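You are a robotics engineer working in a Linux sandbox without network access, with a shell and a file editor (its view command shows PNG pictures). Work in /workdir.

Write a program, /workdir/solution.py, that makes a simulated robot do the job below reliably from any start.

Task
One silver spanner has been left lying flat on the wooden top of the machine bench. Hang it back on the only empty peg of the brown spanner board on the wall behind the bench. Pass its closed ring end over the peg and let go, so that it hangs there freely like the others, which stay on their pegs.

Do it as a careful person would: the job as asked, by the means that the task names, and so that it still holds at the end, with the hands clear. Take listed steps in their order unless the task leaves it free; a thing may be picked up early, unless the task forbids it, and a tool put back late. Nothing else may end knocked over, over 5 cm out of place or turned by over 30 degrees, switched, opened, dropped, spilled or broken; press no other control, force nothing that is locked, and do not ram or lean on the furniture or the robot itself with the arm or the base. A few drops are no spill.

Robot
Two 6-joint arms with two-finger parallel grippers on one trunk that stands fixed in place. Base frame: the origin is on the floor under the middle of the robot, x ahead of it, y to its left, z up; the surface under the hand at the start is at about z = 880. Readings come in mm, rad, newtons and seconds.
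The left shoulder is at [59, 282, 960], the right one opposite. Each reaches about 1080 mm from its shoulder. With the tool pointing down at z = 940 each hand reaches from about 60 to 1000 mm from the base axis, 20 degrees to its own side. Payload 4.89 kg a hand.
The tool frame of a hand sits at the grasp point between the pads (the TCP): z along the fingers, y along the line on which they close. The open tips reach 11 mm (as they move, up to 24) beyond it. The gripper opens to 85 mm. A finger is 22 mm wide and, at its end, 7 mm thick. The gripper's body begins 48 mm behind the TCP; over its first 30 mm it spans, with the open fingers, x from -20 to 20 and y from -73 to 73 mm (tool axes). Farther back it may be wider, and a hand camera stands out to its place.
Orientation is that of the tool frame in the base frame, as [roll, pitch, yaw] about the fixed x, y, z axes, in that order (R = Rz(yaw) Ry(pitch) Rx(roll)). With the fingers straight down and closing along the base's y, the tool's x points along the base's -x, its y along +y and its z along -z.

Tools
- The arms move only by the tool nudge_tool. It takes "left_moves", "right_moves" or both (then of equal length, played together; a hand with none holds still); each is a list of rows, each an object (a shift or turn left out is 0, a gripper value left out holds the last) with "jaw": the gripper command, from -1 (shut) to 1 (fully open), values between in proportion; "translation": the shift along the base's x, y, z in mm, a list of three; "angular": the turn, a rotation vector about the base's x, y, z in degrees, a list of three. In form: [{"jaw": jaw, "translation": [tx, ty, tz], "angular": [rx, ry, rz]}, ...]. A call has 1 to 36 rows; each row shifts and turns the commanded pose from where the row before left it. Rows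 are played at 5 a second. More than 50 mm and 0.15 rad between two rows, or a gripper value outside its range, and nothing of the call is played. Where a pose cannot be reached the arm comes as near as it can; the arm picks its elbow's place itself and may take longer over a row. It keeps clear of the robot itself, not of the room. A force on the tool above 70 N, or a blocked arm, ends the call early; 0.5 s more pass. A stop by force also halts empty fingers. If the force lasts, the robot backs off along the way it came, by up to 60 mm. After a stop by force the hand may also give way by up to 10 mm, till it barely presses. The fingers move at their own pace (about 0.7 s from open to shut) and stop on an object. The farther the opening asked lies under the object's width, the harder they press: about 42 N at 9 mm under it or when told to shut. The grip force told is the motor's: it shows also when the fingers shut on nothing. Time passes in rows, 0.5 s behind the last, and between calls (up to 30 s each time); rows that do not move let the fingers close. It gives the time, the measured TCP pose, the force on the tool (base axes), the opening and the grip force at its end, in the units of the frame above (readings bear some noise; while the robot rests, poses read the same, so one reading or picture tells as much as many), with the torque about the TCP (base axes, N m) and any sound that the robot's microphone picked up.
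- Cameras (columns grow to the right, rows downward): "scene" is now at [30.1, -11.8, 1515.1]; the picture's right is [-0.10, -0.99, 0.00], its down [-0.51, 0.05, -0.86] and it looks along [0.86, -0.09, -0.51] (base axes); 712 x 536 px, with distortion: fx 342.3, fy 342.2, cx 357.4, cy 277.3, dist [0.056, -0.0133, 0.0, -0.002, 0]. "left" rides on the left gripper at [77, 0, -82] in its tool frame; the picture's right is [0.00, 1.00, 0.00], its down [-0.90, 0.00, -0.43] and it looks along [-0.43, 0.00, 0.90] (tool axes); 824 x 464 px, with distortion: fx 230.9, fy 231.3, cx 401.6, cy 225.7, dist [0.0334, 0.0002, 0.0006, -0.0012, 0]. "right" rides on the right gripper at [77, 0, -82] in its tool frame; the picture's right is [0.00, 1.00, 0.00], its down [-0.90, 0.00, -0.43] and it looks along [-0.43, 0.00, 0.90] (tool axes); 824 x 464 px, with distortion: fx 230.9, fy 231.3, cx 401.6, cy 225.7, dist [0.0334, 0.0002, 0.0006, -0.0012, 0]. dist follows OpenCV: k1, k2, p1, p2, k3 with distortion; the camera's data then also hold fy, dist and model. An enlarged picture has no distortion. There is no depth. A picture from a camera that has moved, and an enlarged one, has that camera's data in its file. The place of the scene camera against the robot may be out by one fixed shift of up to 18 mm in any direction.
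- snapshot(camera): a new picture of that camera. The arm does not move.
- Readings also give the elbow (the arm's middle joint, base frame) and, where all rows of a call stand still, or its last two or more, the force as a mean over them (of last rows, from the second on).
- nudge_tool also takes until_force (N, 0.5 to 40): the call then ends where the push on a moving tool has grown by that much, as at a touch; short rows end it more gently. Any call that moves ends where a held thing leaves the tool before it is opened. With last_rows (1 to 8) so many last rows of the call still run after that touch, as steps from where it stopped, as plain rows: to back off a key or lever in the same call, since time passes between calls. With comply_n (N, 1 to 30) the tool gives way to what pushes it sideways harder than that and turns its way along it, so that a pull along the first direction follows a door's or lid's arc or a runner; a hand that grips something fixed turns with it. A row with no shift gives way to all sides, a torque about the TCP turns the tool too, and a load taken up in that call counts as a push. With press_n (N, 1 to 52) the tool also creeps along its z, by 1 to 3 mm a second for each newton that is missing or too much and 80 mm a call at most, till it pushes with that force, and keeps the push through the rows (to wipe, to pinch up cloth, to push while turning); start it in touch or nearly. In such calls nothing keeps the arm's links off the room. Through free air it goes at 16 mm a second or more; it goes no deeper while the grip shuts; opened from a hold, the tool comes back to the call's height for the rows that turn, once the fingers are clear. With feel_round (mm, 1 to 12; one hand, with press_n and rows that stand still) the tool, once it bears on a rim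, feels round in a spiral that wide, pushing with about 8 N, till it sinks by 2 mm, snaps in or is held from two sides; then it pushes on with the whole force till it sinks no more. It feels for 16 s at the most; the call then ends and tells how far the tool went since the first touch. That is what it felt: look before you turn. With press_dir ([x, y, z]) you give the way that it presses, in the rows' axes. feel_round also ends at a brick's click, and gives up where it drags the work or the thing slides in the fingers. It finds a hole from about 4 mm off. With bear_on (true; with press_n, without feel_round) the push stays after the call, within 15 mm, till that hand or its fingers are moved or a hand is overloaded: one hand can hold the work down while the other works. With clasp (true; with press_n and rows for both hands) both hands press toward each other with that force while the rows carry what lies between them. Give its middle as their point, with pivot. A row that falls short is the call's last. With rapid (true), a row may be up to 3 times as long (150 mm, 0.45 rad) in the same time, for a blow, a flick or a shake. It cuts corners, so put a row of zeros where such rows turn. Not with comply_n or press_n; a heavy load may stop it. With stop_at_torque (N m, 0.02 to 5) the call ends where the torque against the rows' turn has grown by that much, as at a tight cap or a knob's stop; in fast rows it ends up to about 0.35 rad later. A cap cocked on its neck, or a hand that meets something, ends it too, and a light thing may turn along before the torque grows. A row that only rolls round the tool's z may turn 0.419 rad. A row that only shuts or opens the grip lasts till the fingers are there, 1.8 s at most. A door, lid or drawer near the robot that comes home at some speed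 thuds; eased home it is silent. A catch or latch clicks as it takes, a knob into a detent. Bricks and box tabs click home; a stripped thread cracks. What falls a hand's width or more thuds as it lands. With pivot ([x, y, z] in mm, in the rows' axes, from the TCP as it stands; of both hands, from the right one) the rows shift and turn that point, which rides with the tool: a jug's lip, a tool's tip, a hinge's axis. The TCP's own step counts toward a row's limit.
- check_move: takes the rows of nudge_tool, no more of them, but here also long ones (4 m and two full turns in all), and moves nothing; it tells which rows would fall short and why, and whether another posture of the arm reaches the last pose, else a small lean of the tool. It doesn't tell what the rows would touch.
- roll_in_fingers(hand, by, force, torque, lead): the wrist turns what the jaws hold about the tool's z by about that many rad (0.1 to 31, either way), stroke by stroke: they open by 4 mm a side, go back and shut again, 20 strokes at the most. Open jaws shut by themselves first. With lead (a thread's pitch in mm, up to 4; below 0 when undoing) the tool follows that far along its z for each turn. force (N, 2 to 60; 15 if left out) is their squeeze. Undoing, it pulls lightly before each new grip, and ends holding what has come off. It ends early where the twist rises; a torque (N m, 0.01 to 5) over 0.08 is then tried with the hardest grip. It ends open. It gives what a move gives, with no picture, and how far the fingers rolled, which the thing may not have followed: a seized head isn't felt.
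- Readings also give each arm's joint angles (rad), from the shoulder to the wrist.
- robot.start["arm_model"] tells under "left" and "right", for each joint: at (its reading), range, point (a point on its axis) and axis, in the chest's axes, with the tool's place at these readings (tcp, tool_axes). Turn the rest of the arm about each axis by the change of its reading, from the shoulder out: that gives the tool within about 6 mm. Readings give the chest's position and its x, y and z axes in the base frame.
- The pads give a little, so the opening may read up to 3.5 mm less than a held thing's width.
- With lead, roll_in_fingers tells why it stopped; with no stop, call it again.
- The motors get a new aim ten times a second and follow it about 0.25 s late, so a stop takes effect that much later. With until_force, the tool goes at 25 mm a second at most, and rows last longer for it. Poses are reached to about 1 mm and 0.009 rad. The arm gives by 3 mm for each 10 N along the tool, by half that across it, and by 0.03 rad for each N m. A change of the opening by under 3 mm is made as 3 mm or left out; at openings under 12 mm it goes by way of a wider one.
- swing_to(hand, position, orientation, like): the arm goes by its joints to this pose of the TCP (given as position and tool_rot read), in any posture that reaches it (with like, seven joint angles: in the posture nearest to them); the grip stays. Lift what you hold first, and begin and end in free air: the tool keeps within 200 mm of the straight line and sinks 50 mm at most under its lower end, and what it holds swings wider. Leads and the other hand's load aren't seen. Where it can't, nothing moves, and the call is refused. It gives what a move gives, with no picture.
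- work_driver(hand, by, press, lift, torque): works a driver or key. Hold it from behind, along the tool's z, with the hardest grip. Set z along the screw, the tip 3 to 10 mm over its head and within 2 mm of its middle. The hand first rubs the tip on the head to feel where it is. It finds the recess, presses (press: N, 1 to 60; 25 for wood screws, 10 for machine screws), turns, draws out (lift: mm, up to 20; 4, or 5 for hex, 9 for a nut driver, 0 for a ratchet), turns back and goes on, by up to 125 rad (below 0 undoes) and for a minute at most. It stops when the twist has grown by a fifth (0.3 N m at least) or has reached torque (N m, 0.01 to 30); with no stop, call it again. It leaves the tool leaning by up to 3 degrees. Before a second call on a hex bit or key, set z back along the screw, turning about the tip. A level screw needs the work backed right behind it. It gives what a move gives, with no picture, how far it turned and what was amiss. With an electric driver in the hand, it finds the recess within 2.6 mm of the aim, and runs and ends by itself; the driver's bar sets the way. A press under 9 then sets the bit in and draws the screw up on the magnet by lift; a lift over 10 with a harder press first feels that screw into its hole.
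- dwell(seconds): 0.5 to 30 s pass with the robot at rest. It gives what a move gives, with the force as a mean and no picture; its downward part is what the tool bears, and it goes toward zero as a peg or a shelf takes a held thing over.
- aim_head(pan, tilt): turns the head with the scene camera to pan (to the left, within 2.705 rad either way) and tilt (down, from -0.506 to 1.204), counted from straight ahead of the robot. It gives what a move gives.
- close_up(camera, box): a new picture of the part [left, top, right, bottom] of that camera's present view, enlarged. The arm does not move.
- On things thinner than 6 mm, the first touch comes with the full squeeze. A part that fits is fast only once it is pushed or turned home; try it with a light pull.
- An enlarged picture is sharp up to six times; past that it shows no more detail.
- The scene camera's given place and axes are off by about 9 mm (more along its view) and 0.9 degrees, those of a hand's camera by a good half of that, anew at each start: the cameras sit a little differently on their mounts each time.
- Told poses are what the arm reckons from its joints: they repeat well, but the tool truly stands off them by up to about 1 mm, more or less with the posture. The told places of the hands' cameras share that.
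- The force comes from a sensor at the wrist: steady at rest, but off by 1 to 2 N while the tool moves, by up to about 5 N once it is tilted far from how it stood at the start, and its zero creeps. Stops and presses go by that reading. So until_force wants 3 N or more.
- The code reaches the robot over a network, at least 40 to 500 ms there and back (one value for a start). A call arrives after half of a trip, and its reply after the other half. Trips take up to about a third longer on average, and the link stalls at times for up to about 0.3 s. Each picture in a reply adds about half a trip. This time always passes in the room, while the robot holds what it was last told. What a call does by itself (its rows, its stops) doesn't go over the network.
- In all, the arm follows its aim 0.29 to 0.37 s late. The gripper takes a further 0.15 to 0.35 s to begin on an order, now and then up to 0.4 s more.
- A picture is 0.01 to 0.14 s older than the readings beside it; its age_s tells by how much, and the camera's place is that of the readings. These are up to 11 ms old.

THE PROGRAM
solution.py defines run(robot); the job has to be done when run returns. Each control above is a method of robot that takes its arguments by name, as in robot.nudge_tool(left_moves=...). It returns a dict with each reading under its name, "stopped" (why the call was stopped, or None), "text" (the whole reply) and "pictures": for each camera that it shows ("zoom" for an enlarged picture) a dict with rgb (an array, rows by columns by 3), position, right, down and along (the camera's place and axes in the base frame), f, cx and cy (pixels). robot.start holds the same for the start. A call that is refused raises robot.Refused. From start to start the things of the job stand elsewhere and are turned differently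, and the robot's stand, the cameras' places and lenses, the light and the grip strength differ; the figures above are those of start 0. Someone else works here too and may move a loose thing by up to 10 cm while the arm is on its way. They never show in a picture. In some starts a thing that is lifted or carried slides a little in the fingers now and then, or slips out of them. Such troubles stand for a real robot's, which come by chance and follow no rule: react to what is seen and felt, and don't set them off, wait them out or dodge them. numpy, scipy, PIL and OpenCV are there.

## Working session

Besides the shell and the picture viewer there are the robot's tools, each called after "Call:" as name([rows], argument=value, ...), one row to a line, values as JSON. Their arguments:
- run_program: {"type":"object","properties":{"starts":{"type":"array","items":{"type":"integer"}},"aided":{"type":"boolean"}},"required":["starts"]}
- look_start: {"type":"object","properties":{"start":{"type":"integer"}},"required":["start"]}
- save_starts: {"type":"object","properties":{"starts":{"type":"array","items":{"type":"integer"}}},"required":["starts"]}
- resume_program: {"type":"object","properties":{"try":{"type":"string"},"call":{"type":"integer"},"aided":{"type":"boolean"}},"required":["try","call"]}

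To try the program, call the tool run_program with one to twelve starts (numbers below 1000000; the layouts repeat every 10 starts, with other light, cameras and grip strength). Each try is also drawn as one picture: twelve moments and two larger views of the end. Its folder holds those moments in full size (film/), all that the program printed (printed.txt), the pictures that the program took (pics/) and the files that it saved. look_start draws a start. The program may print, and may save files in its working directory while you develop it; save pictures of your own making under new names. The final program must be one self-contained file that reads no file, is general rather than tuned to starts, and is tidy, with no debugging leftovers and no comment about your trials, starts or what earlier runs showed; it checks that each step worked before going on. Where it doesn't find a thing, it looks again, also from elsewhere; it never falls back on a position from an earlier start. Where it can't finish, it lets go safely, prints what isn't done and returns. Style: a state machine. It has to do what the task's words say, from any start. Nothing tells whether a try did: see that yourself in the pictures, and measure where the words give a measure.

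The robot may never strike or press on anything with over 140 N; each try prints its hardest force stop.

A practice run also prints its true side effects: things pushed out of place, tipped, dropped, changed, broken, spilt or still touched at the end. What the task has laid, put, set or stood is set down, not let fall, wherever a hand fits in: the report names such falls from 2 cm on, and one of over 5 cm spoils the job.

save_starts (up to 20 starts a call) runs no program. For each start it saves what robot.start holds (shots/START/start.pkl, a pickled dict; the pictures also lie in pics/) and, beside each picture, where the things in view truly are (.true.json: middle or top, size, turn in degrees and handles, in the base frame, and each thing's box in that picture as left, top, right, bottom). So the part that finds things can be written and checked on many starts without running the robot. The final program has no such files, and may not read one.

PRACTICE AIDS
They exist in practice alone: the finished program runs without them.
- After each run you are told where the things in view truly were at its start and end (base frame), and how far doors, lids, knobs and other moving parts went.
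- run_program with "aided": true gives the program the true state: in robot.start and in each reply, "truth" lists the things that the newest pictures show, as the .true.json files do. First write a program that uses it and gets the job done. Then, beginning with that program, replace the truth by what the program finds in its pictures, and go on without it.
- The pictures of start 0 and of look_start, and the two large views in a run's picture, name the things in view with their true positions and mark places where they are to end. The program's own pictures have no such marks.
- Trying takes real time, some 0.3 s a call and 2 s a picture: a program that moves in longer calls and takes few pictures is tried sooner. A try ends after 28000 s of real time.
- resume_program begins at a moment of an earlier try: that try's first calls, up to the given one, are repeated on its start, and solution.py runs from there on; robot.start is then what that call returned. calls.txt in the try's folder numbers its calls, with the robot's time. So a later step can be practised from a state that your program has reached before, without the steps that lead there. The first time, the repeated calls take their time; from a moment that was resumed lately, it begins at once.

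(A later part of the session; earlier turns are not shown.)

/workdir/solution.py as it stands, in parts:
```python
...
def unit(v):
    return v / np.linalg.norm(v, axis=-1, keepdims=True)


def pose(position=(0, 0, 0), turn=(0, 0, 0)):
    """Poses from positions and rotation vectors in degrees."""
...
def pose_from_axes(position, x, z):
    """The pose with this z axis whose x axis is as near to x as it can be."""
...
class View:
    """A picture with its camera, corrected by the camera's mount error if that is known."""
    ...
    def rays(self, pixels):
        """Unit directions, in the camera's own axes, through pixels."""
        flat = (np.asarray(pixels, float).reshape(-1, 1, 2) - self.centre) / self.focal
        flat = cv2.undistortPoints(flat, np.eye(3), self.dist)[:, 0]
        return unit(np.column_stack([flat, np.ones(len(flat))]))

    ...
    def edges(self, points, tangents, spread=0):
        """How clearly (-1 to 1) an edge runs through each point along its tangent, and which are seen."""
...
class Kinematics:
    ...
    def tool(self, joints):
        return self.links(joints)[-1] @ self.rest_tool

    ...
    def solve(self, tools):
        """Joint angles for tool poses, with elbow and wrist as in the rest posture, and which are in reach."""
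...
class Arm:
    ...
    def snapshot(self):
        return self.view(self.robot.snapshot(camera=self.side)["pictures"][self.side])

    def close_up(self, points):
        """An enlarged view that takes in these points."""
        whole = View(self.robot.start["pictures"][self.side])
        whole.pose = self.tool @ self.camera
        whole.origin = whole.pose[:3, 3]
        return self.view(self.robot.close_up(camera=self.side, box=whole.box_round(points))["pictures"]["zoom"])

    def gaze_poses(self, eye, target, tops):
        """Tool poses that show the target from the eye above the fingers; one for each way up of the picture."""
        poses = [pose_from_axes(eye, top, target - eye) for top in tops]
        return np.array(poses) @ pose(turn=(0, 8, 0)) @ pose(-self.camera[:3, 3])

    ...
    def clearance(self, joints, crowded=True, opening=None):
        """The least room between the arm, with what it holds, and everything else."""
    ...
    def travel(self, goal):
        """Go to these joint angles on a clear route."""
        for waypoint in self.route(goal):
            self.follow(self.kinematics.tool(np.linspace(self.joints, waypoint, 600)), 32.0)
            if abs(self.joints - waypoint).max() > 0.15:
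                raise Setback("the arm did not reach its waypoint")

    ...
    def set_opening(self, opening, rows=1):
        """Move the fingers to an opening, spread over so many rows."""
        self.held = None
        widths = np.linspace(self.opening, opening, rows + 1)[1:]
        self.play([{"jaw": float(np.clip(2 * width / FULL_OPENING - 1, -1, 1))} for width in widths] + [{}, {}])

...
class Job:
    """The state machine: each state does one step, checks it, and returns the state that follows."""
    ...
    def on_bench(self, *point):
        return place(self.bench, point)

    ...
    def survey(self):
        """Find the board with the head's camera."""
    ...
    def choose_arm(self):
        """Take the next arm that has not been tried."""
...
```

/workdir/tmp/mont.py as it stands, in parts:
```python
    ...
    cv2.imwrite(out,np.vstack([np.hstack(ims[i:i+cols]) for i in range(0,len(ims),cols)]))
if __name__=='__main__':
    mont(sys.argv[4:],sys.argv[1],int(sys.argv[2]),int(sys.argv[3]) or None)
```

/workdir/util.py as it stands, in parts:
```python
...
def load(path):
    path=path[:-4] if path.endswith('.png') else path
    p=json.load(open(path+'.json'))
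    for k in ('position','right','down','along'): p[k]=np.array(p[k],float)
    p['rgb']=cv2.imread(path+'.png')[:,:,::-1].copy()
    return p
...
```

View /workdir/tmp/a.png

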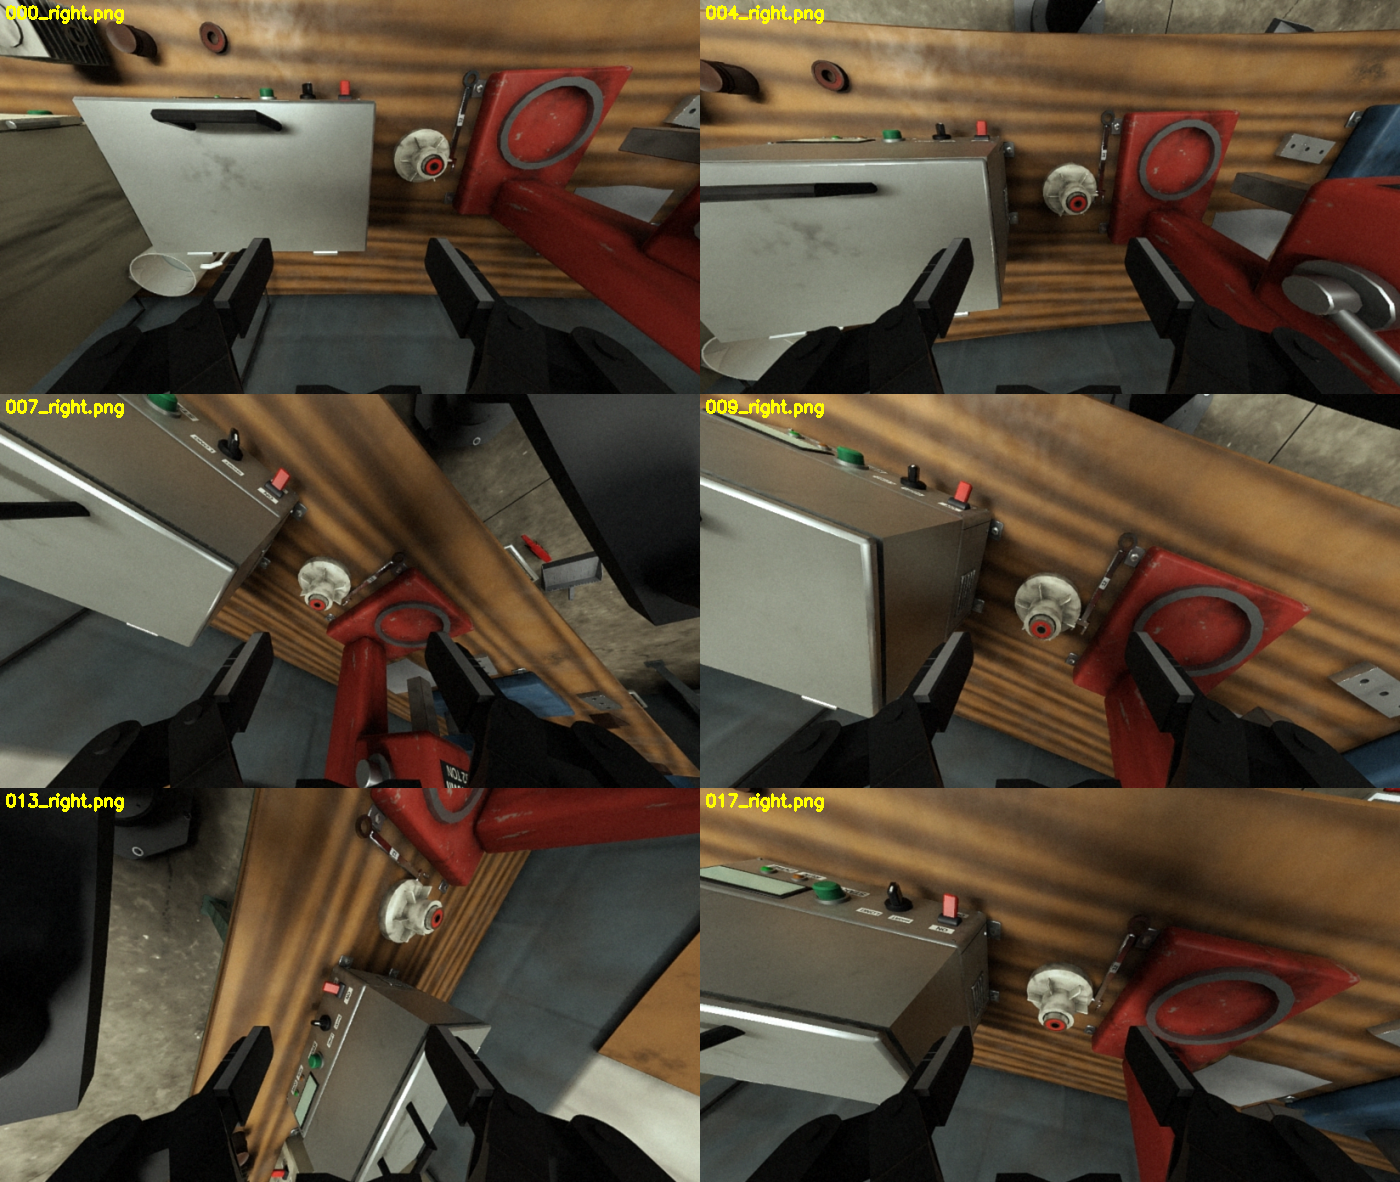

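View /workdir/runs/009_start4/film.png

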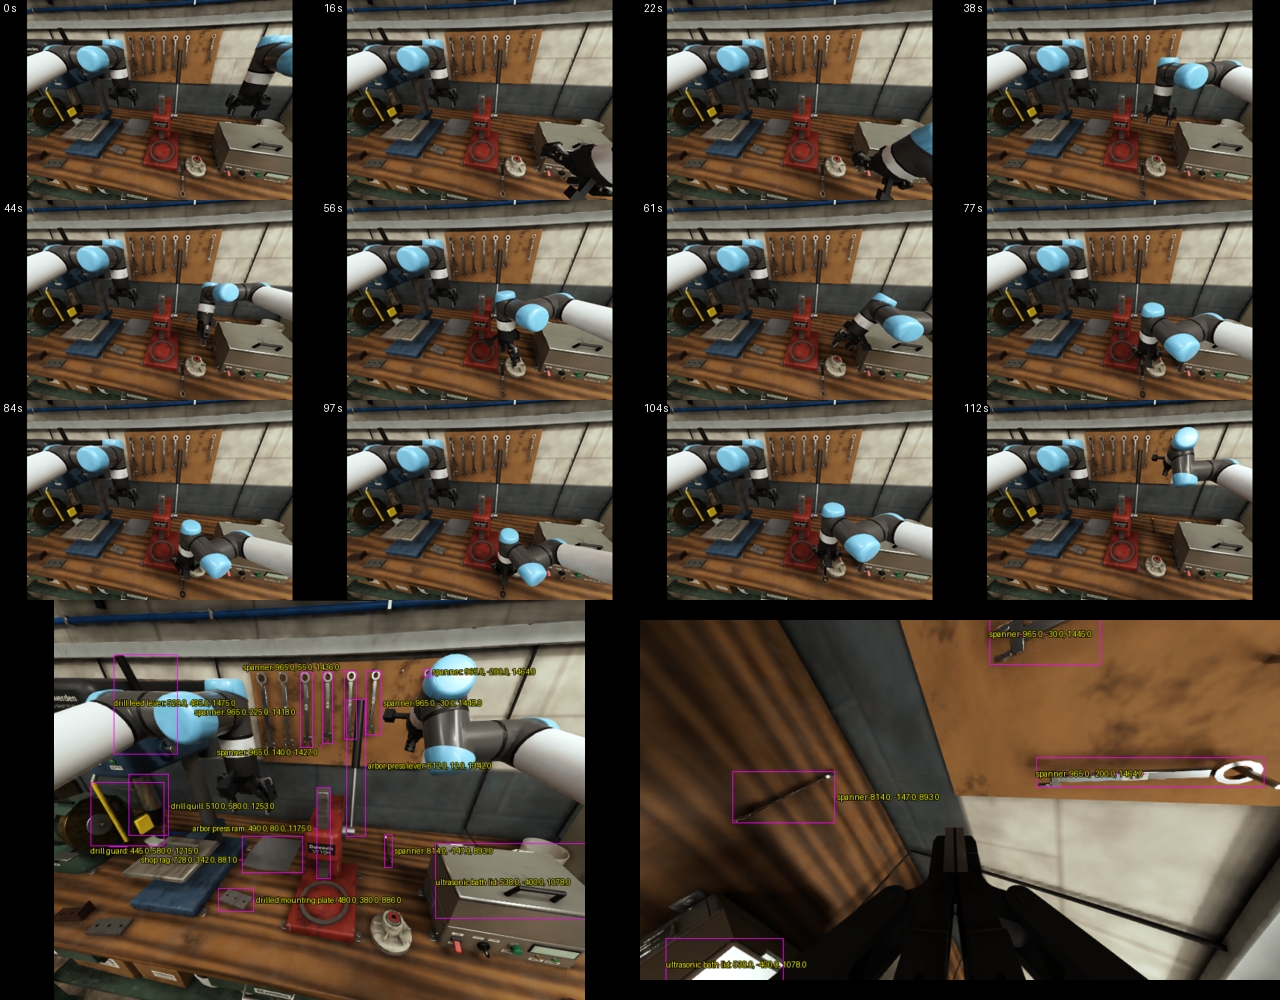

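```bash
cd /workdir && cat > tmp/t5.py <<'E'
import sys,pickle; sys.path.insert(0,'.')
from solution import *
ims=[]
for i in (1,2,5,8,9,13,16,35):
    s=pickle.load(open(f'shots/{i}/start.pkl','rb')); p=s['pictures']['right']
    print(i,p['rgb'].shape,round(p['f'],1),round(p['cx'],1),round(p['cy'],1),s['right_grip_width'])
    f=p['f']; cx,cy=p['cx'],p['cy']
    M=np.array([[f/460,0,cx-350*f/460],[0,f/460,cy+30*f/460]])
    im=cv2.warpAffine(p['rgb'],M,(700,300),flags=cv2.INTER_CUBIC|cv2.WARP_INVERSE_MAP)
    ims.append((255*(im/255.)**0.6).astype(np.uint8))
cv2.imwrite('tmp/a.png',np.vstack([np.hstack(ims[i:i+2]) for i in (0,2,4,6)])[:,:,::-1])
E
python3 tmp/t5.py
```

```text
1 (464, 824, 3) 230.9 401.6 225.7 85.1
2 (464, 824, 3) 230.9 401.6 225.7 85.3
5 (464, 824, 3) 230.9 401.6 225.7 85.3
8 (464, 824, 3) 230.9 401.6 225.7 85.1
9 (464, 824, 3) 230.9 401.6 225.7 85.2
13 (464, 824, 3) 230.9 401.6 225.7 85.2
16 (464, 824, 3) 230.9 401.6 225.7 85.2
35 (464, 824, 3) 230.9 401.6 225.7 85.3
```

View /workdir/tmp/a.png

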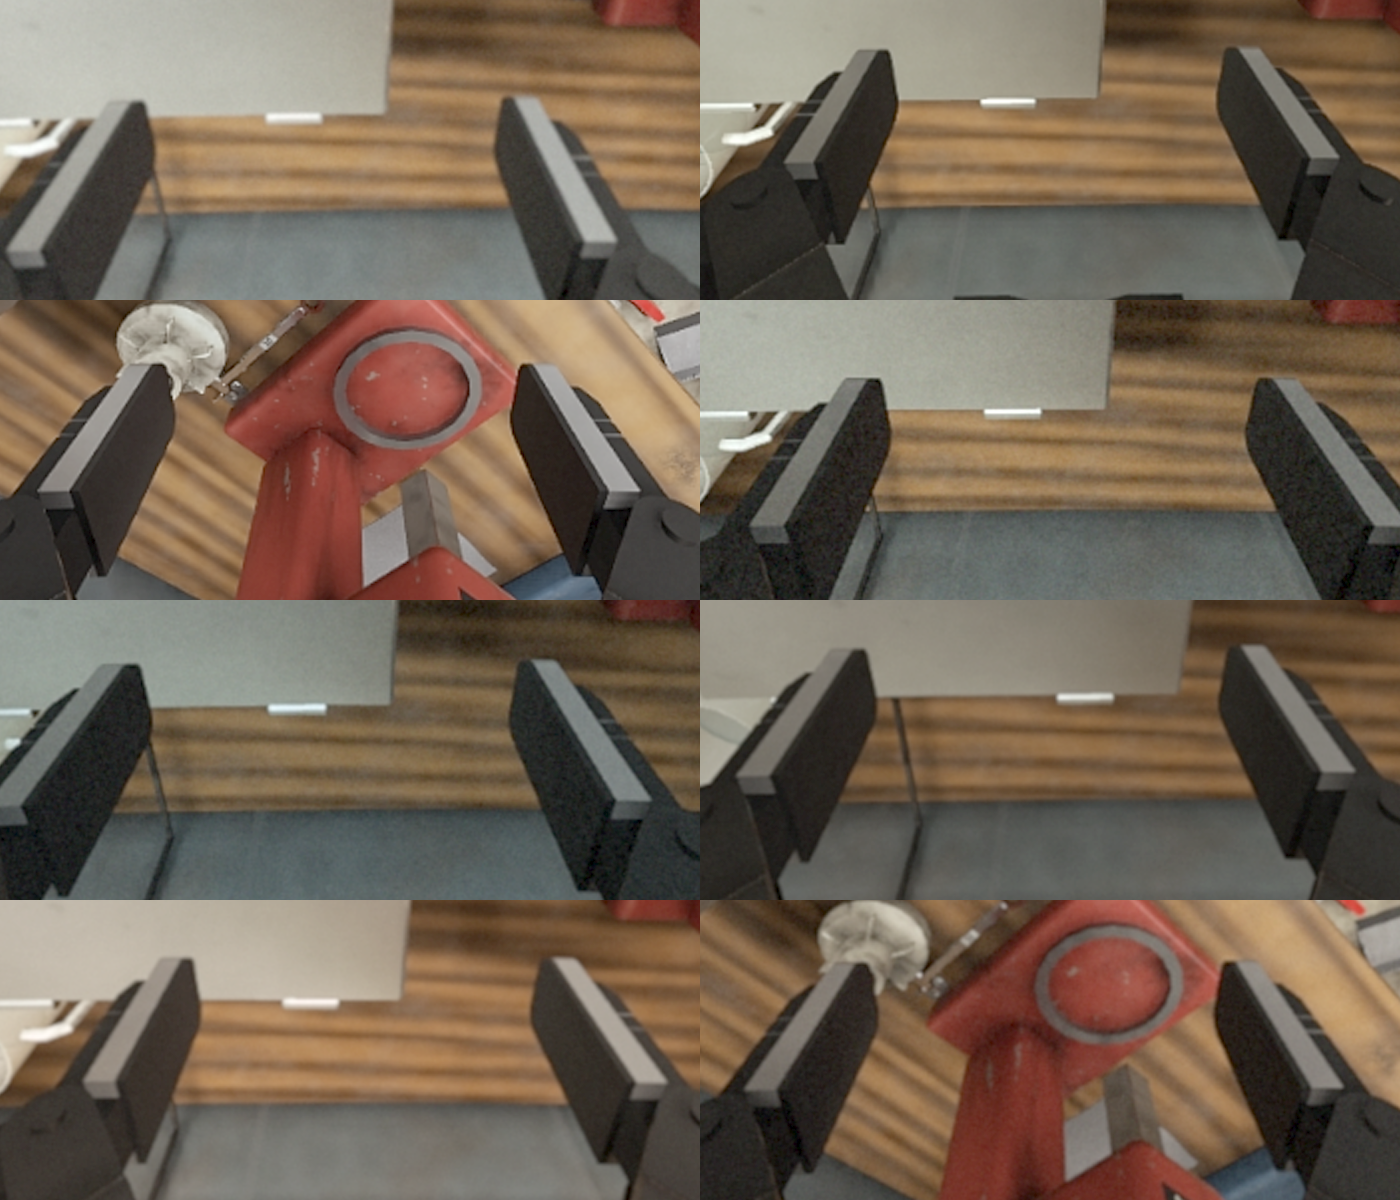

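```bash
cd /workdir && cp solution.py main.py && cat > tmp/exp1.py <<'E'

import pickle
def run(robot):
    job = Job(robot)
    job.survey(); job.choose_arm()
    arm = job.arm; arm.margin = 45.0
    log = dict(fingers=[], views=[], told=arm.told_camera)
    def fingers():
        p = robot.close_up(camera="right", box=[212, 215, 592, 429])["pictures"]["zoom"]
        log["fingers"].append((p, arm.tool.copy(), arm.opening))
    fingers()
    rnd = np.random.default_rng(1); cands = []
    for _ in range(400):
        target = job.on_bench(-560 + rnd.uniform(-80, 60), -250 + rnd.uniform(-90, 90), 880)
        off = (rnd.uniform(-180, 60), rnd.uniform(-100, 120), rnd.uniform(230, 480))
        spin = np.radians(rnd.uniform(-100, 100))
        top = job.bench[:3, :3] @ (-np.cos(spin), -np.sin(spin), 0)
        cands.append(arm.gaze_poses(target + job.bench[:3, :3] @ off, target, [top])[0])
    joints, ok = arm.kinematics.solve(np.array(cands))
    joints = list(joints[ok & (arm.clearance(joints) > 50)][:22])
    while joints:
        i = int(np.argmin([np.linalg.norm(j - arm.joints) for j in joints]))
        try:
            arm.travel(joints.pop(i))
        except Setback as e:
            print(e); continue
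        log["views"].append(robot.snapshot(camera="right")["pictures"]["right"])
        if len(joints) % 8 == 0:
            fingers()
    for w in (55, 24):
        arm.set_opening(w); fingers()
    pickle.dump(log, open("log.pkl", "wb"))
E
cat main.py tmp/exp1.py > solution.py
```

```text
(no output)
```

Call:
run_program(starts=[1,8,5])

```text
start 1: the program ran to its end; ended at 73 s after 55 calls; force stops 0; side effects: none; picture: runs/010_start1/film.png
truly, at the start (base frame, mm): spanner middle [391.0, -50.0, 883.0], turned 90.0 degrees; seventh spanner peg top [963.0, -115.0, 1547.0], turned -90.0 degrees; ultrasonic bath lid middle [538.0, -400.0, 1078.0], turned to -0.0 degrees (shut 0.0, open 100.0); arbor press ram middle [490.0, 80.0, 1175.0], slid to 0.0 (shut 0.0, open 78.0); drill quill middle [510.0, 580.0, 1253.0], slid to -0.0 (shut 0.0, open 70.0); drill guard middle [445.0, 580.0, 1215.0], turned to 0.0 degrees (shut 0.0, open 110.0); arbor press lever middle [612.0, 12.0, 1342.0], turned to 0.0 degrees (shut 0.0, open 124.0); ultrasonic bath switch middle [424.0, -280.0, 919.0], turned to -25.0 degrees (shut -25.0, open 25.0); cream case bearing middle [447.0, -120.0, 958.0], slid to 0.0 (shut 0.0, open 10.0); drill feed lever middle [529.0, 495.0, 1475.0], turned to -0.0 degrees (shut 0.0, open 100.0); ultrasonic timer dial middle [429.0, -345.0, 920.0], turned to 0.0 degrees (shut 0.0, open 60.0); ultrasonic start button middle [432.0, -410.0, 935.0], slid to -0.0 (shut 0.0, open 5.0); drilled mounting plate middle [480.0, 380.0, 886.0], turned 78.0 degrees; crankcase half middle [447.0, -120.0, 917.0], turned 90.0 degrees; shop rag middle [728.0, 342.0, 881.0], its own corners [[827.0, 238.0, 881.0], [833.0, 436.0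, 881.0], [634.0, 442.0, 881.0], [628.0, 245.0, 881.0]], 100% lying open; greasy bearing middle [350.0, -500.0, 885.0], turned 90.0 degrees
truly, at the end (base frame, mm): spanner middle [391.0, -50.0, 883.0], turned 90.0 degrees; seventh spanner peg top [963.0, -115.0, 1547.0], turned -90.0 degrees; arbor press ram middle [490.0, 80.0, 1175.0], slid to 0.0 (shut 0.0, open 78.0); cream case bearing middle [447.0, -120.0, 958.0], slid to 0.0 (shut 0.0, open 10.0); ultrasonic bath switch middle [424.0, -280.0, 919.0], turned to -25.0 degrees (shut -25.0, open 25.0); ultrasonic timer dial middle [429.0, -345.0, 920.0], turned to 0.0 degrees (shut 0.0, open 60.0); crankcase half middle [447.0, -120.0, 917.0], turned 90.0 degrees; ultrasonic bath lid middle [538.0, -400.0, 1078.0], turned to -0.0 degrees (shut 0.0, open 100.0); ultrasonic start button middle [432.0, -410.0, 935.0], slid to -0.0 (shut 0.0, open 5.0); drill quill middle [510.0, 580.0, 1253.0], slid to -0.0 (shut 0.0, open 70.0); drill guard middle [445.0, 580.0, 1215.0], turned to 0.0 degrees (shut 0.0, open 110.0); arbor press lever middle [612.0, 12.0, 1342.0], turned to 0.0 degrees (shut 0.0, open 124.0); drill feed lever middle [529.0, 495.0, 1475.0], turned to -0.0 degrees (shut 0.0, open 100.0); drilled mounting plate middle [480.0, 380.0, 886.0], turned 78.0 degrees; greasy bearing middle [350.0, -500.0, 885.0], turned 90.0 degrees; shop rag middle [728.0, 342.0, 881.0], its own corners [[827.0, 238.0, 881.0], [833.0, 436.0, 881.0], [634.0, 442.0, 881.0], [628.0, 245.0, 881.0]], 100% lying open
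truly, parts that move: ultrasonic bath lid turns from 0 (shut) to 100 (open) degrees: -0 at the start, -0 to -0 on the way, -0 at the end; arbor press ram slides from 0 (shut) to 78 (open) mm: 0 at the start, 0 to 0 on the way, 0 at the end; drill quill slides from 0 (shut) to 70 (open) mm: -0 at the start, -0 to -0 on the way, -0 at the end; drill guard turns from 0 (shut) to 110 (open) degrees: 0 at the start, 0 to 0 on the way, 0 at the end; arbor press lever turns from 0 (shut) to 124 (open) degrees: 0 at the start, 0 to 0 on the way, 0 at the end; ultrasonic bath switch turns from -25 (shut) to 25 (open) degrees: -25 at the start, -25 to -25 on the way, -25 at the end; cream case bearing slides from 0 (shut) to 10 (open) mm: 0 at the start, 0 to 0 on the way, 0 at the end; drill feed lever turns from 0 (shut) to 100 (open) degrees: -0 at the start, -0 to -0 on the way, -0 at the end
bench [982.1  92.8] -0.25

start 8: the program ran to its end; ended at 76 s after 55 calls; force stops 0; side effects: none; picture: runs/010_start8/film.png
truly, at the start (base frame, mm): spanner middle [493.0, -50.0, 883.0], turned 90.0 degrees; seventh spanner peg top [963.0, -115.0, 1547.0], turned -90.0 degrees; ultrasonic bath lid middle [538.0, -400.0, 1078.0], turned to -0.0 degrees (shut 0.0, open 100.0); arbor press ram middle [490.0, 80.0, 1175.0], slid to 0.0 (shut 0.0, open 78.0); drill quill middle [510.0, 580.0, 1253.0], slid to -0.0 (shut 0.0, open 70.0); drill guard middle [445.0, 580.0, 1215.0], turned to 0.0 degrees (shut 0.0, open 110.0); arbor press lever middle [612.0, 12.0, 1342.0], turned to 0.0 degrees (shut 0.0, open 124.0); cream case bearing middle [549.0, -120.0, 958.0], slid to 0.0 (shut 0.0, open 10.0); ultrasonic bath switch middle [424.0, -280.0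, 919.0], turned to -25.0 degrees (shut -25.0, open 25.0); drill feed lever middle [529.0, 495.0, 1475.0], turned to -0.0 degrees (shut 0.0, open 100.0); ultrasonic timer dial middle [429.0, -345.0, 920.0], turned to -0.0 degrees (shut 0.0, open 60.0); ultrasonic start button middle [432.0, -410.0, 935.0], slid to -0.0 (shut 0.0, open 5.0); drilled mounting plate middle [480.0, 380.0, 886.0], turned 78.0 degrees; crankcase half middle [549.0, -120.0, 917.0], turned 90.0 degrees; shop rag middle [728.0, 342.0, 881.0], its own corners [[827.0, 238.0, 881.0], [833.0, 436.0, 881.0], [634.0, 442.0, 881.0], [628.0, 245.0, 881.0]], 100% lying open; greasy bearing middle [350.0, -500.0, 885.0], turned 90.0 degrees
truly, at the end (base frame, mm): spanner middle [493.0, -50.0, 883.0], turned 90.0 degrees; seventh spanner peg top [963.0, -115.0, 1547.0], turned -90.0 degrees; arbor press ram middle [490.0, 80.0, 1175.0], slid to 0.0 (shut 0.0, open 78.0); ultrasonic bath switch middle [424.0, -280.0, 919.0], turned to -25.0 degrees (shut -25.0, open 25.0); ultrasonic timer dial middle [429.0, -345.0, 920.0], turned to -0.0 degrees (shut 0.0, open 60.0); ultrasonic bath lid middle [538.0, -400.0, 1078.0], turned to -0.0 degrees (shut 0.0, open 100.0); cream case bearing middle [549.0, -120.0, 958.0], slid to 0.0 (shut 0.0, open 10.0); ultrasonic start button middle [432.0, -410.0, 935.0], slid to -0.0 (shut 0.0, open 5.0); drill quill middle [510.0, 580.0, 1253.0], slid to -0.0 (shut 0.0, open 70.0); drill guard middle [445.0, 580.0, 1215.0], turned to 0.0 degrees (shut 0.0, open 110.0); arbor press lever middle [612.0, 12.0, 1342.0], turned to 0.0 degrees (shut 0.0, open 124.0); crankcase half middle [549.0, -120.0, 917.0], turned 90.0 degrees; drill feed lever middle [529.0, 495.0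, 1475.0], turned to -0.0 degrees (shut 0.0, open 100.0); drilled mounting plate middle [480.0, 380.0, 886.0], turned 78.0 degrees; greasy bearing middle [350.0, -500.0, 885.0], turned 90.0 degrees; shop rag middle [728.0, 342.0, 881.0], its own corners [[827.0, 238.0, 881.0], [833.0, 436.0, 881.0], [634.0, 442.0, 881.0], [628.0, 245.0, 881.0]], 100% lying open
truly, parts that move: ultrasonic bath lid turns from 0 (shut) to 100 (open) degrees: -0 at the start, -0 to -0 on the way, -0 at the end; arbor press ram slides from 0 (shut) to 78 (open) mm: 0 at the start, 0 to 0 on the way, 0 at the end; drill quill slides from 0 (shut) to 70 (open) mm: -0 at the start, -0 to -0 on the way, -0 at the end; drill guard turns from 0 (shut) to 110 (open) degrees: 0 at the start, 0 to 0 on the way, 0 at the end; arbor press lever turns from 0 (shut) to 124 (open) degrees: 0 at the start, 0 to 0 on the way, 0 at the end; cream case bearing slides from 0 (shut) to 10 (open) mm: 0 at the start, 0 to 0 on the way, 0 at the end; ultrasonic bath switch turns from -25 (shut) to 25 (open) degrees: -25 at the start, -25 to -25 on the way, -25 at the end; drill feed lever turns from 0 (shut) to 100 (open) degrees: -0 at the start, -0 to -0 on the way, -0 at the end
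bench [1001.1   95.4] -0.32

start 5: the program ran to its end; ended at 67 s after 54 calls; force stops 0; side effects: none; picture: runs/010_start5/film.png
truly, at the start (base frame, mm): spanner middle [732.0, -378.0, 883.0], turned 45.0 degrees; seventh spanner peg top [953.0, -692.0, 1547.0], turned -135.0 degrees; arbor press ram middle [757.0, -219.0, 1175.0], slid to 0.0 (shut 0.0, open 78.0); arbor press lever middle [795.0, -354.0, 1342.0], turned to 0.0 degrees (shut 0.0, open 124.0); ultrasonic bath switch middle [456.0, -427.0, 919.0], turned to -25.0 degrees (shut -25.0, open 25.0); ultrasonic bath lid middle [451.0, -592.0, 1078.0], turned to -0.0 degrees (shut 0.0, open 100.0); ultrasonic timer dial middle [413.0, -477.0, 920.0], turned to -0.0 degrees (shut 0.0, open 60.0); cream case bearing middle [722.0, -467.0, 958.0], slid to 0.0 (shut 0.0, open 10.0); ultrasonic start button middle [369.0, -524.0, 935.0], slid to -0.0 (shut 0.0, open 5.0); crankcase half middle [722.0, -467.0, 917.0], turned 45.0 degrees
truly, at the end (base frame, mm): spanner middle [732.0, -378.0, 883.0], turned 45.0 degrees; seventh spanner peg top [953.0, -692.0, 1547.0], turned -135.0 degrees; ultrasonic bath switch middle [456.0, -427.0, 919.0], turned to -25.0 degrees (shut -25.0, open 25.0); ultrasonic timer dial middle [413.0, -477.0, 920.0], turned to -0.0 degrees (shut 0.0, open 60.0); ultrasonic start button middle [369.0, -524.0, 935.0], slid to -0.0 (shut 0.0, open 5.0); ultrasonic bath lid middle [451.0, -592.0, 1078.0], turned to -0.0 degrees (shut 0.0, open 100.0); arbor press ram middle [757.0, -219.0, 1175.0], slid to 0.0 (shut 0.0, open 78.0); cream case bearing middle [722.0, -467.0, 958.0], slid to 0.0 (shut 0.0, open 10.0); greasy bearing middle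 [247.0, -530.0, 885.0], turned 45.0 degrees; crankcase half middle [722.0, -467.0, 917.0], turned 45.0 degrees; arbor press lever middle [795.0, -354.0, 1342.0], turned to 0.0 degrees (shut 0.0, open 124.0)
truly, parts that move: arbor press ram slides from 0 (shut) to 78 (open) mm: 0 at the start, 0 to 0 on the way, 0 at the end; arbor press lever turns from 0 (shut) to 124 (open) degrees: 0 at the start, 0 to 0 on the way, 0 at the end; ultrasonic bath switch turns from -25 (shut) to 25 (open) degrees: -25 at the start, -25 to -25 on the way, -25 at the end; ultrasonic bath lid turns from 0 (shut) to 100 (open) degrees: -0 at the start, -0 to -0 on the way, -0 at the end; ultrasonic timer dial turns from 0 (shut) to 60 (open) degrees: -0 at the start, -0 to -0 on the way, -0 at the end; cream case bearing slides from 0 (shut) to 10 (open) mm: 0 at the start, 0 to 0 on the way, 0 at the end; ultrasonic start button slides from 0 (shut) to 5 (open) mm: -0 at the start, -0 to -0 on the way, -0 at the end; bearings drawer slides from 0 (shut) to 336 (open) mm: 0 at the start, 0 to 0 on the way, 0 at the end
bench [1118.6 -554.7] -45.11
```

```bash
cd /workdir && cat > tmp/ba2.py <<'E'
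import sys,pickle; sys.path.insert(0,'.')
from main import *
def ba(pics):
    views=[View(p) for p in pics]
    sift=cv2.SIFT_create(contrastThreshold=0.015); F=[]
    for v in views:
        g=cv2.cvtColor(v.rgb,cv2.COLOR_RGB2GRAY); m=np.zeros_like(g); m[:int(v.centre[1])+15]=1
        k,d=sift.detectAndCompute(g,m); F.append((v.rays([np.subtract(s.pt,0.25) for s in k]),d))
    pairs=[]
    for i,j in itertools.combinations(range(len(views)),2):
        ms=[a for a,b in cv2.BFMatcher().knnMatch(F[i][1],F[j][1],k=2) if a.distance<0.7*b.distance]
        if len(ms)>5 and np.linalg.norm(views[i].origin-views[j].origin)>60: pairs.append((i,j,F[i][0][[m.queryIdx for m in ms]],F[j][0][[m.trainIdx for m in ms]]))
    def res(e,pairs):
        M=pose(e[:3],e[3:]); out=[]
        for i,j,ra,rb in pairs:
            A,B=views[i].pose@M,views[j].pose@M; base=unit(B[:3,3]-A[:3,3])
            ra,rb=ra@A[:3,:3].T,rb@B[:3,:3].T; na,nb=np.cross(base,ra),np.cross(base,rb)
            out.append((na*rb).sum(1)/np.sqrt((na**2+nb**2).sum(1)+1e-6)*231)
        return np.concatenate(out)
    def solve(pairs):
        e=np.zeros(6)
        for t in (3,1,0.3): e=least_squares(res,e,args=(pairs,),loss='cauchy',f_scale=t,x_scale=[10,10,10,1,1,1]).x
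        return e
    e=solve(pairs); r=res(e,pairs)
    h=[solve([p for p in pairs if p[0]%2==k and p[1]%2==k]) for k in (0,1)]
    print(len(r),(abs(r)<0.7).sum(),np.median(abs(r)).round(2),e.round(2),h[0].round(2),h[1].round(2))
    return e
if __name__=='__main__':
    np.set_printoptions(suppress=True,linewidth=200)
    out={}
    for s in (1,8,5):
        L=pickle.load(open(f'runs/010_start{s}/log.pkl','rb')); out[s]=ba(L['views'])
        print(L['told'].round(3))
    pickle.dump(out,open('tmp/mounts.pkl','wb'))
    ims=[(255*(L['fingers'][k][0]['rgb']/255.)**0.6).astype(np.uint8) for k in (0,1,4,5)]
    cv2.imwrite('tmp/a.png',np.vstack([np.hstack(ims[:2]),np.hstack(ims[2:])])[:,:,::-1])
    print([f[2] for f in L['fingers']], L['fingers'][0][0]['f'])
E
python3 tmp/ba2.py
```

```text
5996 3589 0.39 [ 4.81 -9.18  2.88 -0.25  0.57  0.31] [ 4.8  -9.    2.03 -0.27  0.6   0.27] [ 4.97 -9.71  3.62 -0.28  0.55  0.37]
[[ -0.     -0.902  -0.432  77.1  ]
 [  1.      0.001  -0.001   0.58 ]
 [  0.001  -0.432   0.902 -81.5  ]
 [  0.      0.      0.      1.   ]]
5427 2883 0.58 [-4.51 -2.41  7.72  0.08 -0.15  0.16] [-4.53 -3.01  6.68 -0.06 -0.15  0.16] [-4.48 -2.33  7.62  0.09 -0.16  0.18]
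[[  0.     -0.903  -0.43   77.138]
 [  1.      0.001  -0.002  -0.029]
 [  0.002  -0.43    0.903 -81.354]
 [  0.      0.      0.      1.   ]]
9951 7645 0.12 [ 1.14 -0.04  1.45  0.46  0.13 -0.16] [ 1.09 -0.1   0.86  0.46  0.12 -0.11] [ 0.85  0.28  1.45  0.47  0.14 -0.16]
[[ -0.001  -0.903  -0.429  76.9  ]
 [  1.      0.     -0.003  -0.283]
 [  0.003  -0.429   0.903 -81.5  ]
 [  0.      0.      0.      1.   ]]
[85.3, 85.3, 85.3, 85.3, 55.1, 24.1] 509.3
```

View /workdir/tmp/a.png

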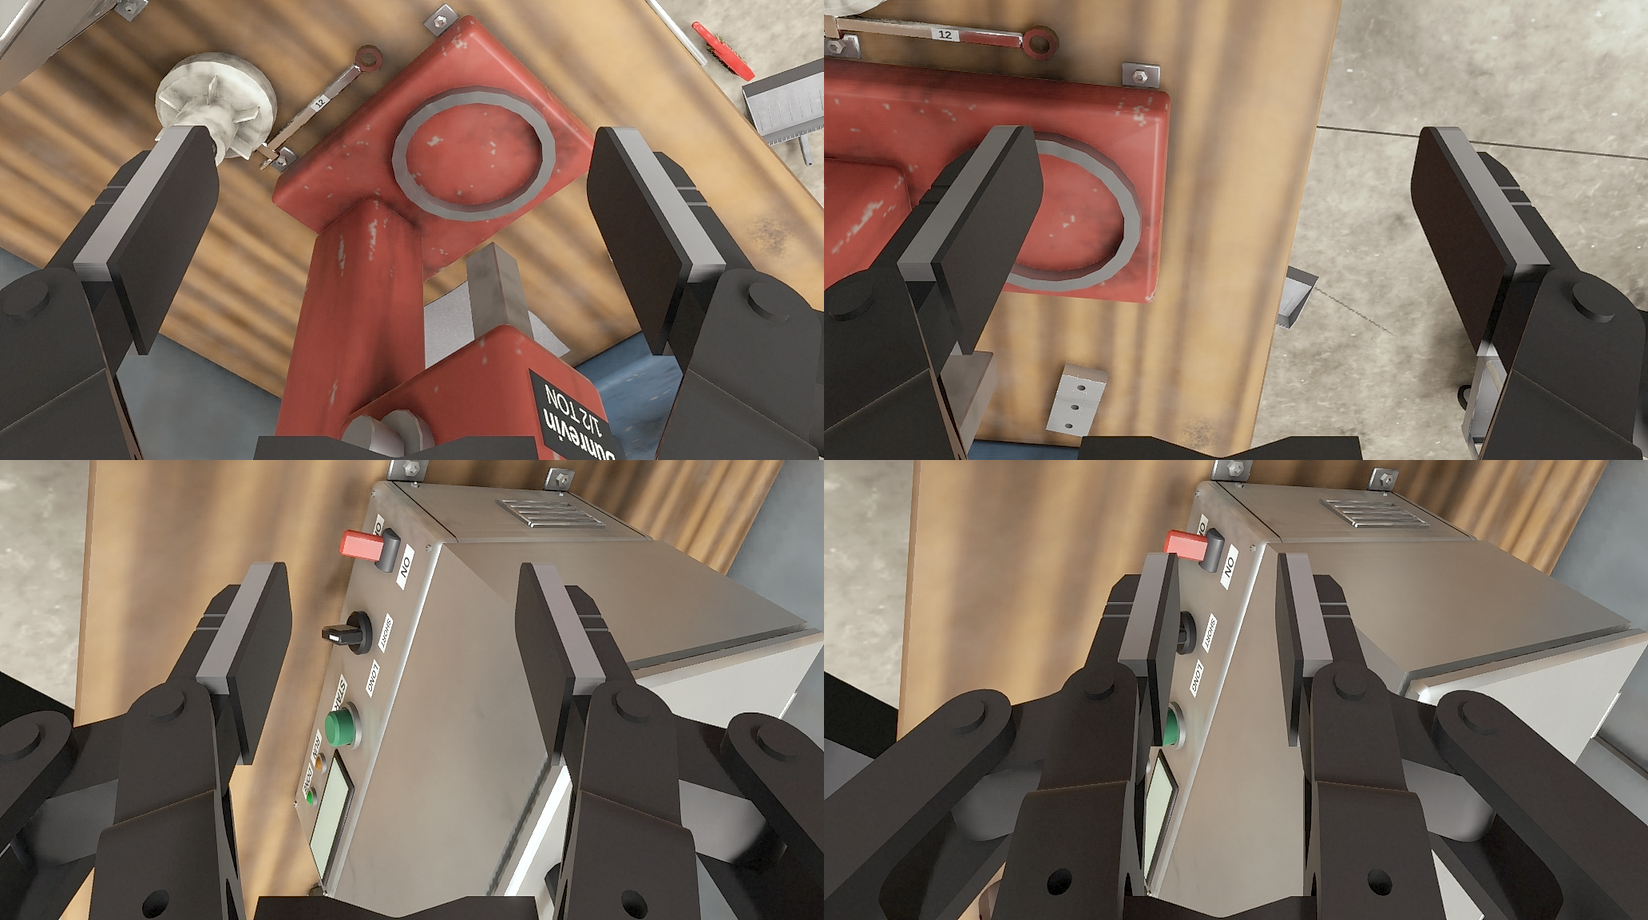

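```bash
cd /workdir && cat > tmp/t6.py <<'E'
import sys,pickle,glob; sys.path.insert(0,'.')
from main import *
np.set_printoptions(suppress=True,linewidth=200,precision=3)
T=[];C=[];P=[]
for f in glob.glob('shots/*/start.pkl'):
    s=pickle.load(open(f,'rb'))
    for side in ('right','left'):
        tool=pose(s[f"{side}_position"],Rotation.from_euler("xyz", s[f"{side}_tool_rot"]).as_rotvec(degrees=True))
        cam=View(s['pictures'][side]).pose; t=np.linalg.inv(tool)@cam
        T.append(np.r_[t[:3,3],np.degrees(np.arctan2(-t[0,2],t[2,2])),np.degrees(t[1,2]),np.degrees(t[0,0])])
        if side=='right': C.append(np.r_[cam[:3,3],np.degrees(cam[:3,2])]); P.append(np.r_[tool[:3,3],np.degrees(tool[:3,2])])
print(np.mean(T,0),np.std(T,0)); print('cam',np.std(C,0),'tool',np.std(P,0))
M=pickle.load(open('tmp/mounts.pkl','rb'))
m=np.mean(T,0); a=np.radians(m[3]); NOM=pose_from_axes((m[0],0,m[2]),(0,1,0),(-np.sin(a),0,np.cos(a)))
L=pickle.load(open('runs/010_start5/log.pkl','rb'))
v=View(L['fingers'][0][0]); cam=NOM@pose(M[5][:3],M[5][3:])
def bp(u,w,axis,val):
    d=cam[:3,:3]@v.rays([u,w])[0]; return cam[:3,3]+d*(val-cam[axis,3])/d[axis]
for n,uv in dict(tip_out=(163,126),tip_in=(188,126),base_out=(73,263),base_in=(108,263),r_tip_in=(608,127),r_tip_out=(634,127),r_base_in=(690,264),r_base_out=(725,264),padnear=(205,128)).items(): print(n,bp(*uv,0,11))
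for n,uv in dict(fartip=(219,180),farbase=(146,353),rfartip=(587,180),rfarbase=(655,353),padnear=(205,128)).items(): print(n,bp(*uv,0,-11),bp(*uv,1,-42.6*np.sign(400-uv[0])))
for n,uv in dict(b1=(258,436),b2=(535,436),n1=(345,436),n2=(397,457),n3=(448,436),b3=(254,458)).items(): print(n,bp(*uv,2,-48),bp(*uv,0,20))
ims=[]
for s in (1,8,5):
    L=pickle.load(open(f'runs/010_start{s}/log.pkl','rb')); ims.append((255*(L['fingers'][0][0]['rgb']/255.)**0.6).astype(np.uint8))
cv2.imwrite('tmp/a.png',np.vstack([np.hstack(ims[:2])])[:,:,::-1])
pickle.dump(NOM,open('tmp/nom.pkl','wb'))
E
python3 tmp/t6.py
```

```text
[ 76.889   0.048 -81.516  25.487  -0.007  -0.005] [0.303 0.381 0.249 0.056 0.061 0.061]
cam [0.433 0.373 0.25  0.073 0.055 0.035] tool [0.378 0.273 0.303 0.065 0.038 0.   ]
tip_out [ 11.    -50.549   7.982]
tip_in [ 11.    -45.29    8.002]
base_out [ 11.    -49.212 -26.002]
base_in [ 11.    -43.96  -25.991]
r_tip_in [11.    43.381  8.003]
r_tip_out [11.    48.89   8.025]
r_base_in [ 11.     43.724 -25.982]
r_base_out [ 11.     49.017 -25.971]
padnear [ 11.    -41.462   7.326]
fartip [-11.    -44.888  16.081] [ -6.661 -42.6    11.296]
farbase [-11.    -43.149 -25.633] [ -9.917 -42.6   -26.309]
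rfartip [-11.     44.91   16.357] [-6.393 42.6   11.262]
rfarbase [-11.     43.212 -25.512] [ -9.729  42.6   -26.307]
padnear [-11.    -55.813  36.807] [  9.255 -42.6     9.664]
b1 [ 10.081 -15.605 -48.   ] [ 20.    -13.097 -52.821]
b2 [ 10.139  15.485 -48.   ] [ 20.     13.346 -52.797]
n1 [ 10.099  -5.845 -48.   ] [ 20.     -4.801 -52.813]
n2 [  5.79  -0.04 -48.  ] [ 20.      0.197 -54.486]
n3 [ 10.121   5.715 -48.   ] [ 20.      5.032 -52.804]
b3 [  5.548 -16.623 -48.   ] [ 20.    -12.995 -54.574]
```

View /workdir/tmp/a.png

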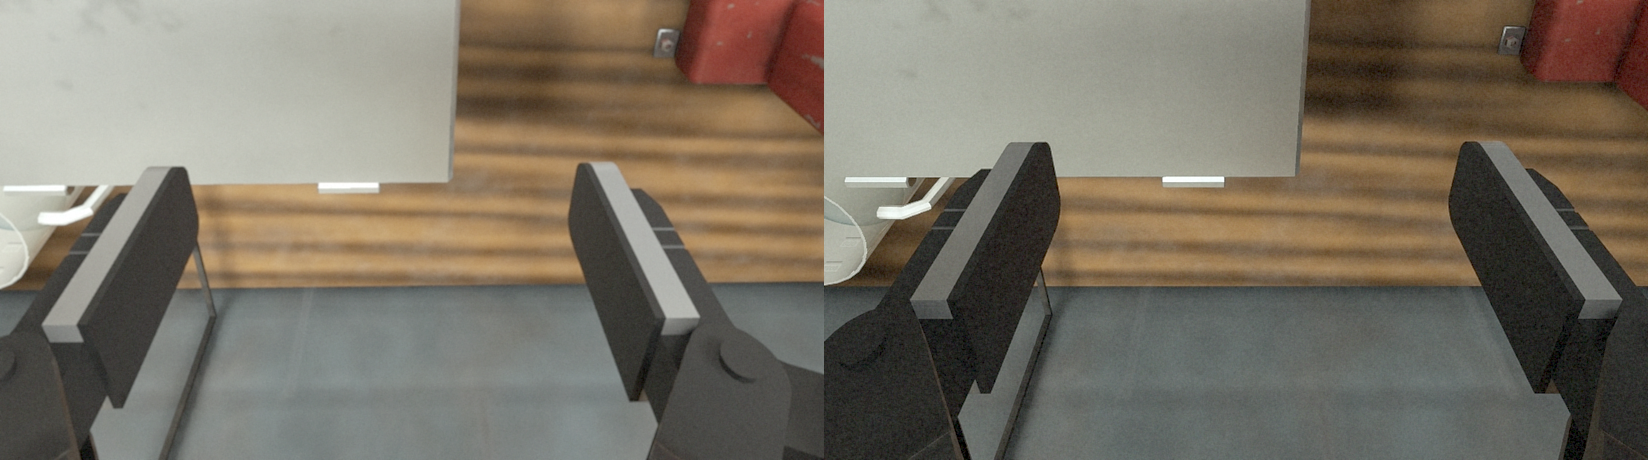

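```bash
cd /workdir && cat > tmp/t7.py <<'E'
import sys,pickle,glob; sys.path.insert(0,'.')
from main import *
np.set_printoptions(suppress=True,linewidth=200,precision=2)
M=pickle.load(open('tmp/mounts.pkl','rb')); NOM=pickle.load(open('tmp/nom.pkl','rb'))
lines={ # a,b,free axis
'out':((11,49.1,-24),(11,49.4,5),1),'in':((11,43.8,-24),(11,44.1,5),1),
'base':((11,44.7,-26),(11,48.2,-26),2),'end':((6.5,44.7,-26),(6.5,48.2,-26),0),
'far':((-10,42.6,-24),(-10,42.6,5),0),'tip':((-5,42.6,11.2),(5,42.6,11.2),2),'top':((11,45,8),(11,48.5,8),2),
'foot':((-8,42.6,-26.3),(8,42.6,-26.3),2)}
for name,(a,b,ax) in lines.items():
    a,b=np.array(a,float),np.array(b,float); rows=[]
    for s in (1,8,5):
        L=pickle.load(open(f'runs/010_start{s}/log.pkl','rb')); row=[]
        for sg in (1,-1):
            views=[]
            for p,tool,w in L['fingers'][:4]:
                v=View(p); v.pose=NOM@pose(M[s][:3],M[s][3:]); v.origin=v.pose[:3,3]; views.append(v)
            for part in ((0,0.5),(0.5,1)) if name in('out','in','far') else ((0,1),):
                pts=(a+np.linspace(*part,20)[:,None]*(b-a))*(1,sg,1); t=unit(b-a)*(1,sg,1)
                offs=np.arange(-1.6,1.6,0.02); e=np.zeros(3); e[ax]=1; e=e*(1,sg,1)
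                r=sum(v.edges(pts+offs[:,None,None]*e,t,0.7)[0].mean(1) for v in views)/4
                row.append('%.2f(%.2f)'%(a[ax]+(b-a)[ax]*np.mean(part)+offs[r.argmax()],r.max()))
        print(name,s,*row)
E
python3 tmp/t7.py
```

```text
out 1 48.95(0.79) 48.97(0.71) 49.30(0.77) 49.31(0.62)
out 8 48.81(0.80) 48.83(0.73) 49.73(0.72) 49.75(0.65)
out 5 49.21(0.74) 49.25(0.71) 49.44(0.78) 49.45(0.73)
in 1 43.70(0.82) 43.69(0.82) 44.05(0.81) 44.02(0.82)
in 8 43.70(0.82) 43.69(0.82) 44.64(0.81) 44.62(0.81)
in 5 44.14(0.84) 44.12(0.83) 44.32(0.83) 44.34(0.83)
base 1 -25.78(0.39) -25.90(0.62)
base 8 -26.32(0.35) -26.32(0.61)
base 5 -25.98(0.33) -25.82(0.41)
end 1 7.16(0.58) 7.16(0.64)
end 8 6.54(0.67) 6.50(0.51)
end 5 7.10(0.55) 7.10(0.60)
far 1 -11.36(0.77) -11.38(0.69) -10.60(0.70) -10.38(0.83)
far 8 -11.60(0.79) -11.60(0.76) -9.62(0.81) -9.56(0.82)
far 5 -10.86(0.79) -10.76(0.82) -10.46(0.79) -10.42(0.80)
tip 1 11.98(0.75) 11.02(0.84)
tip 8 11.72(0.78) 9.92(0.84)
tip 5 11.34(0.84) 11.00(0.72)
top 1 8.72(0.55) 7.16(0.40)
top 8 7.86(0.55) 7.86(0.60)
top 5 8.36(0.56) 8.34(0.50)
foot 1 -25.40(0.49) -25.84(0.28)
foot 8 -25.90(0.37) -26.84(0.21)
foot 5 -25.86(0.55) -26.12(0.52)
```

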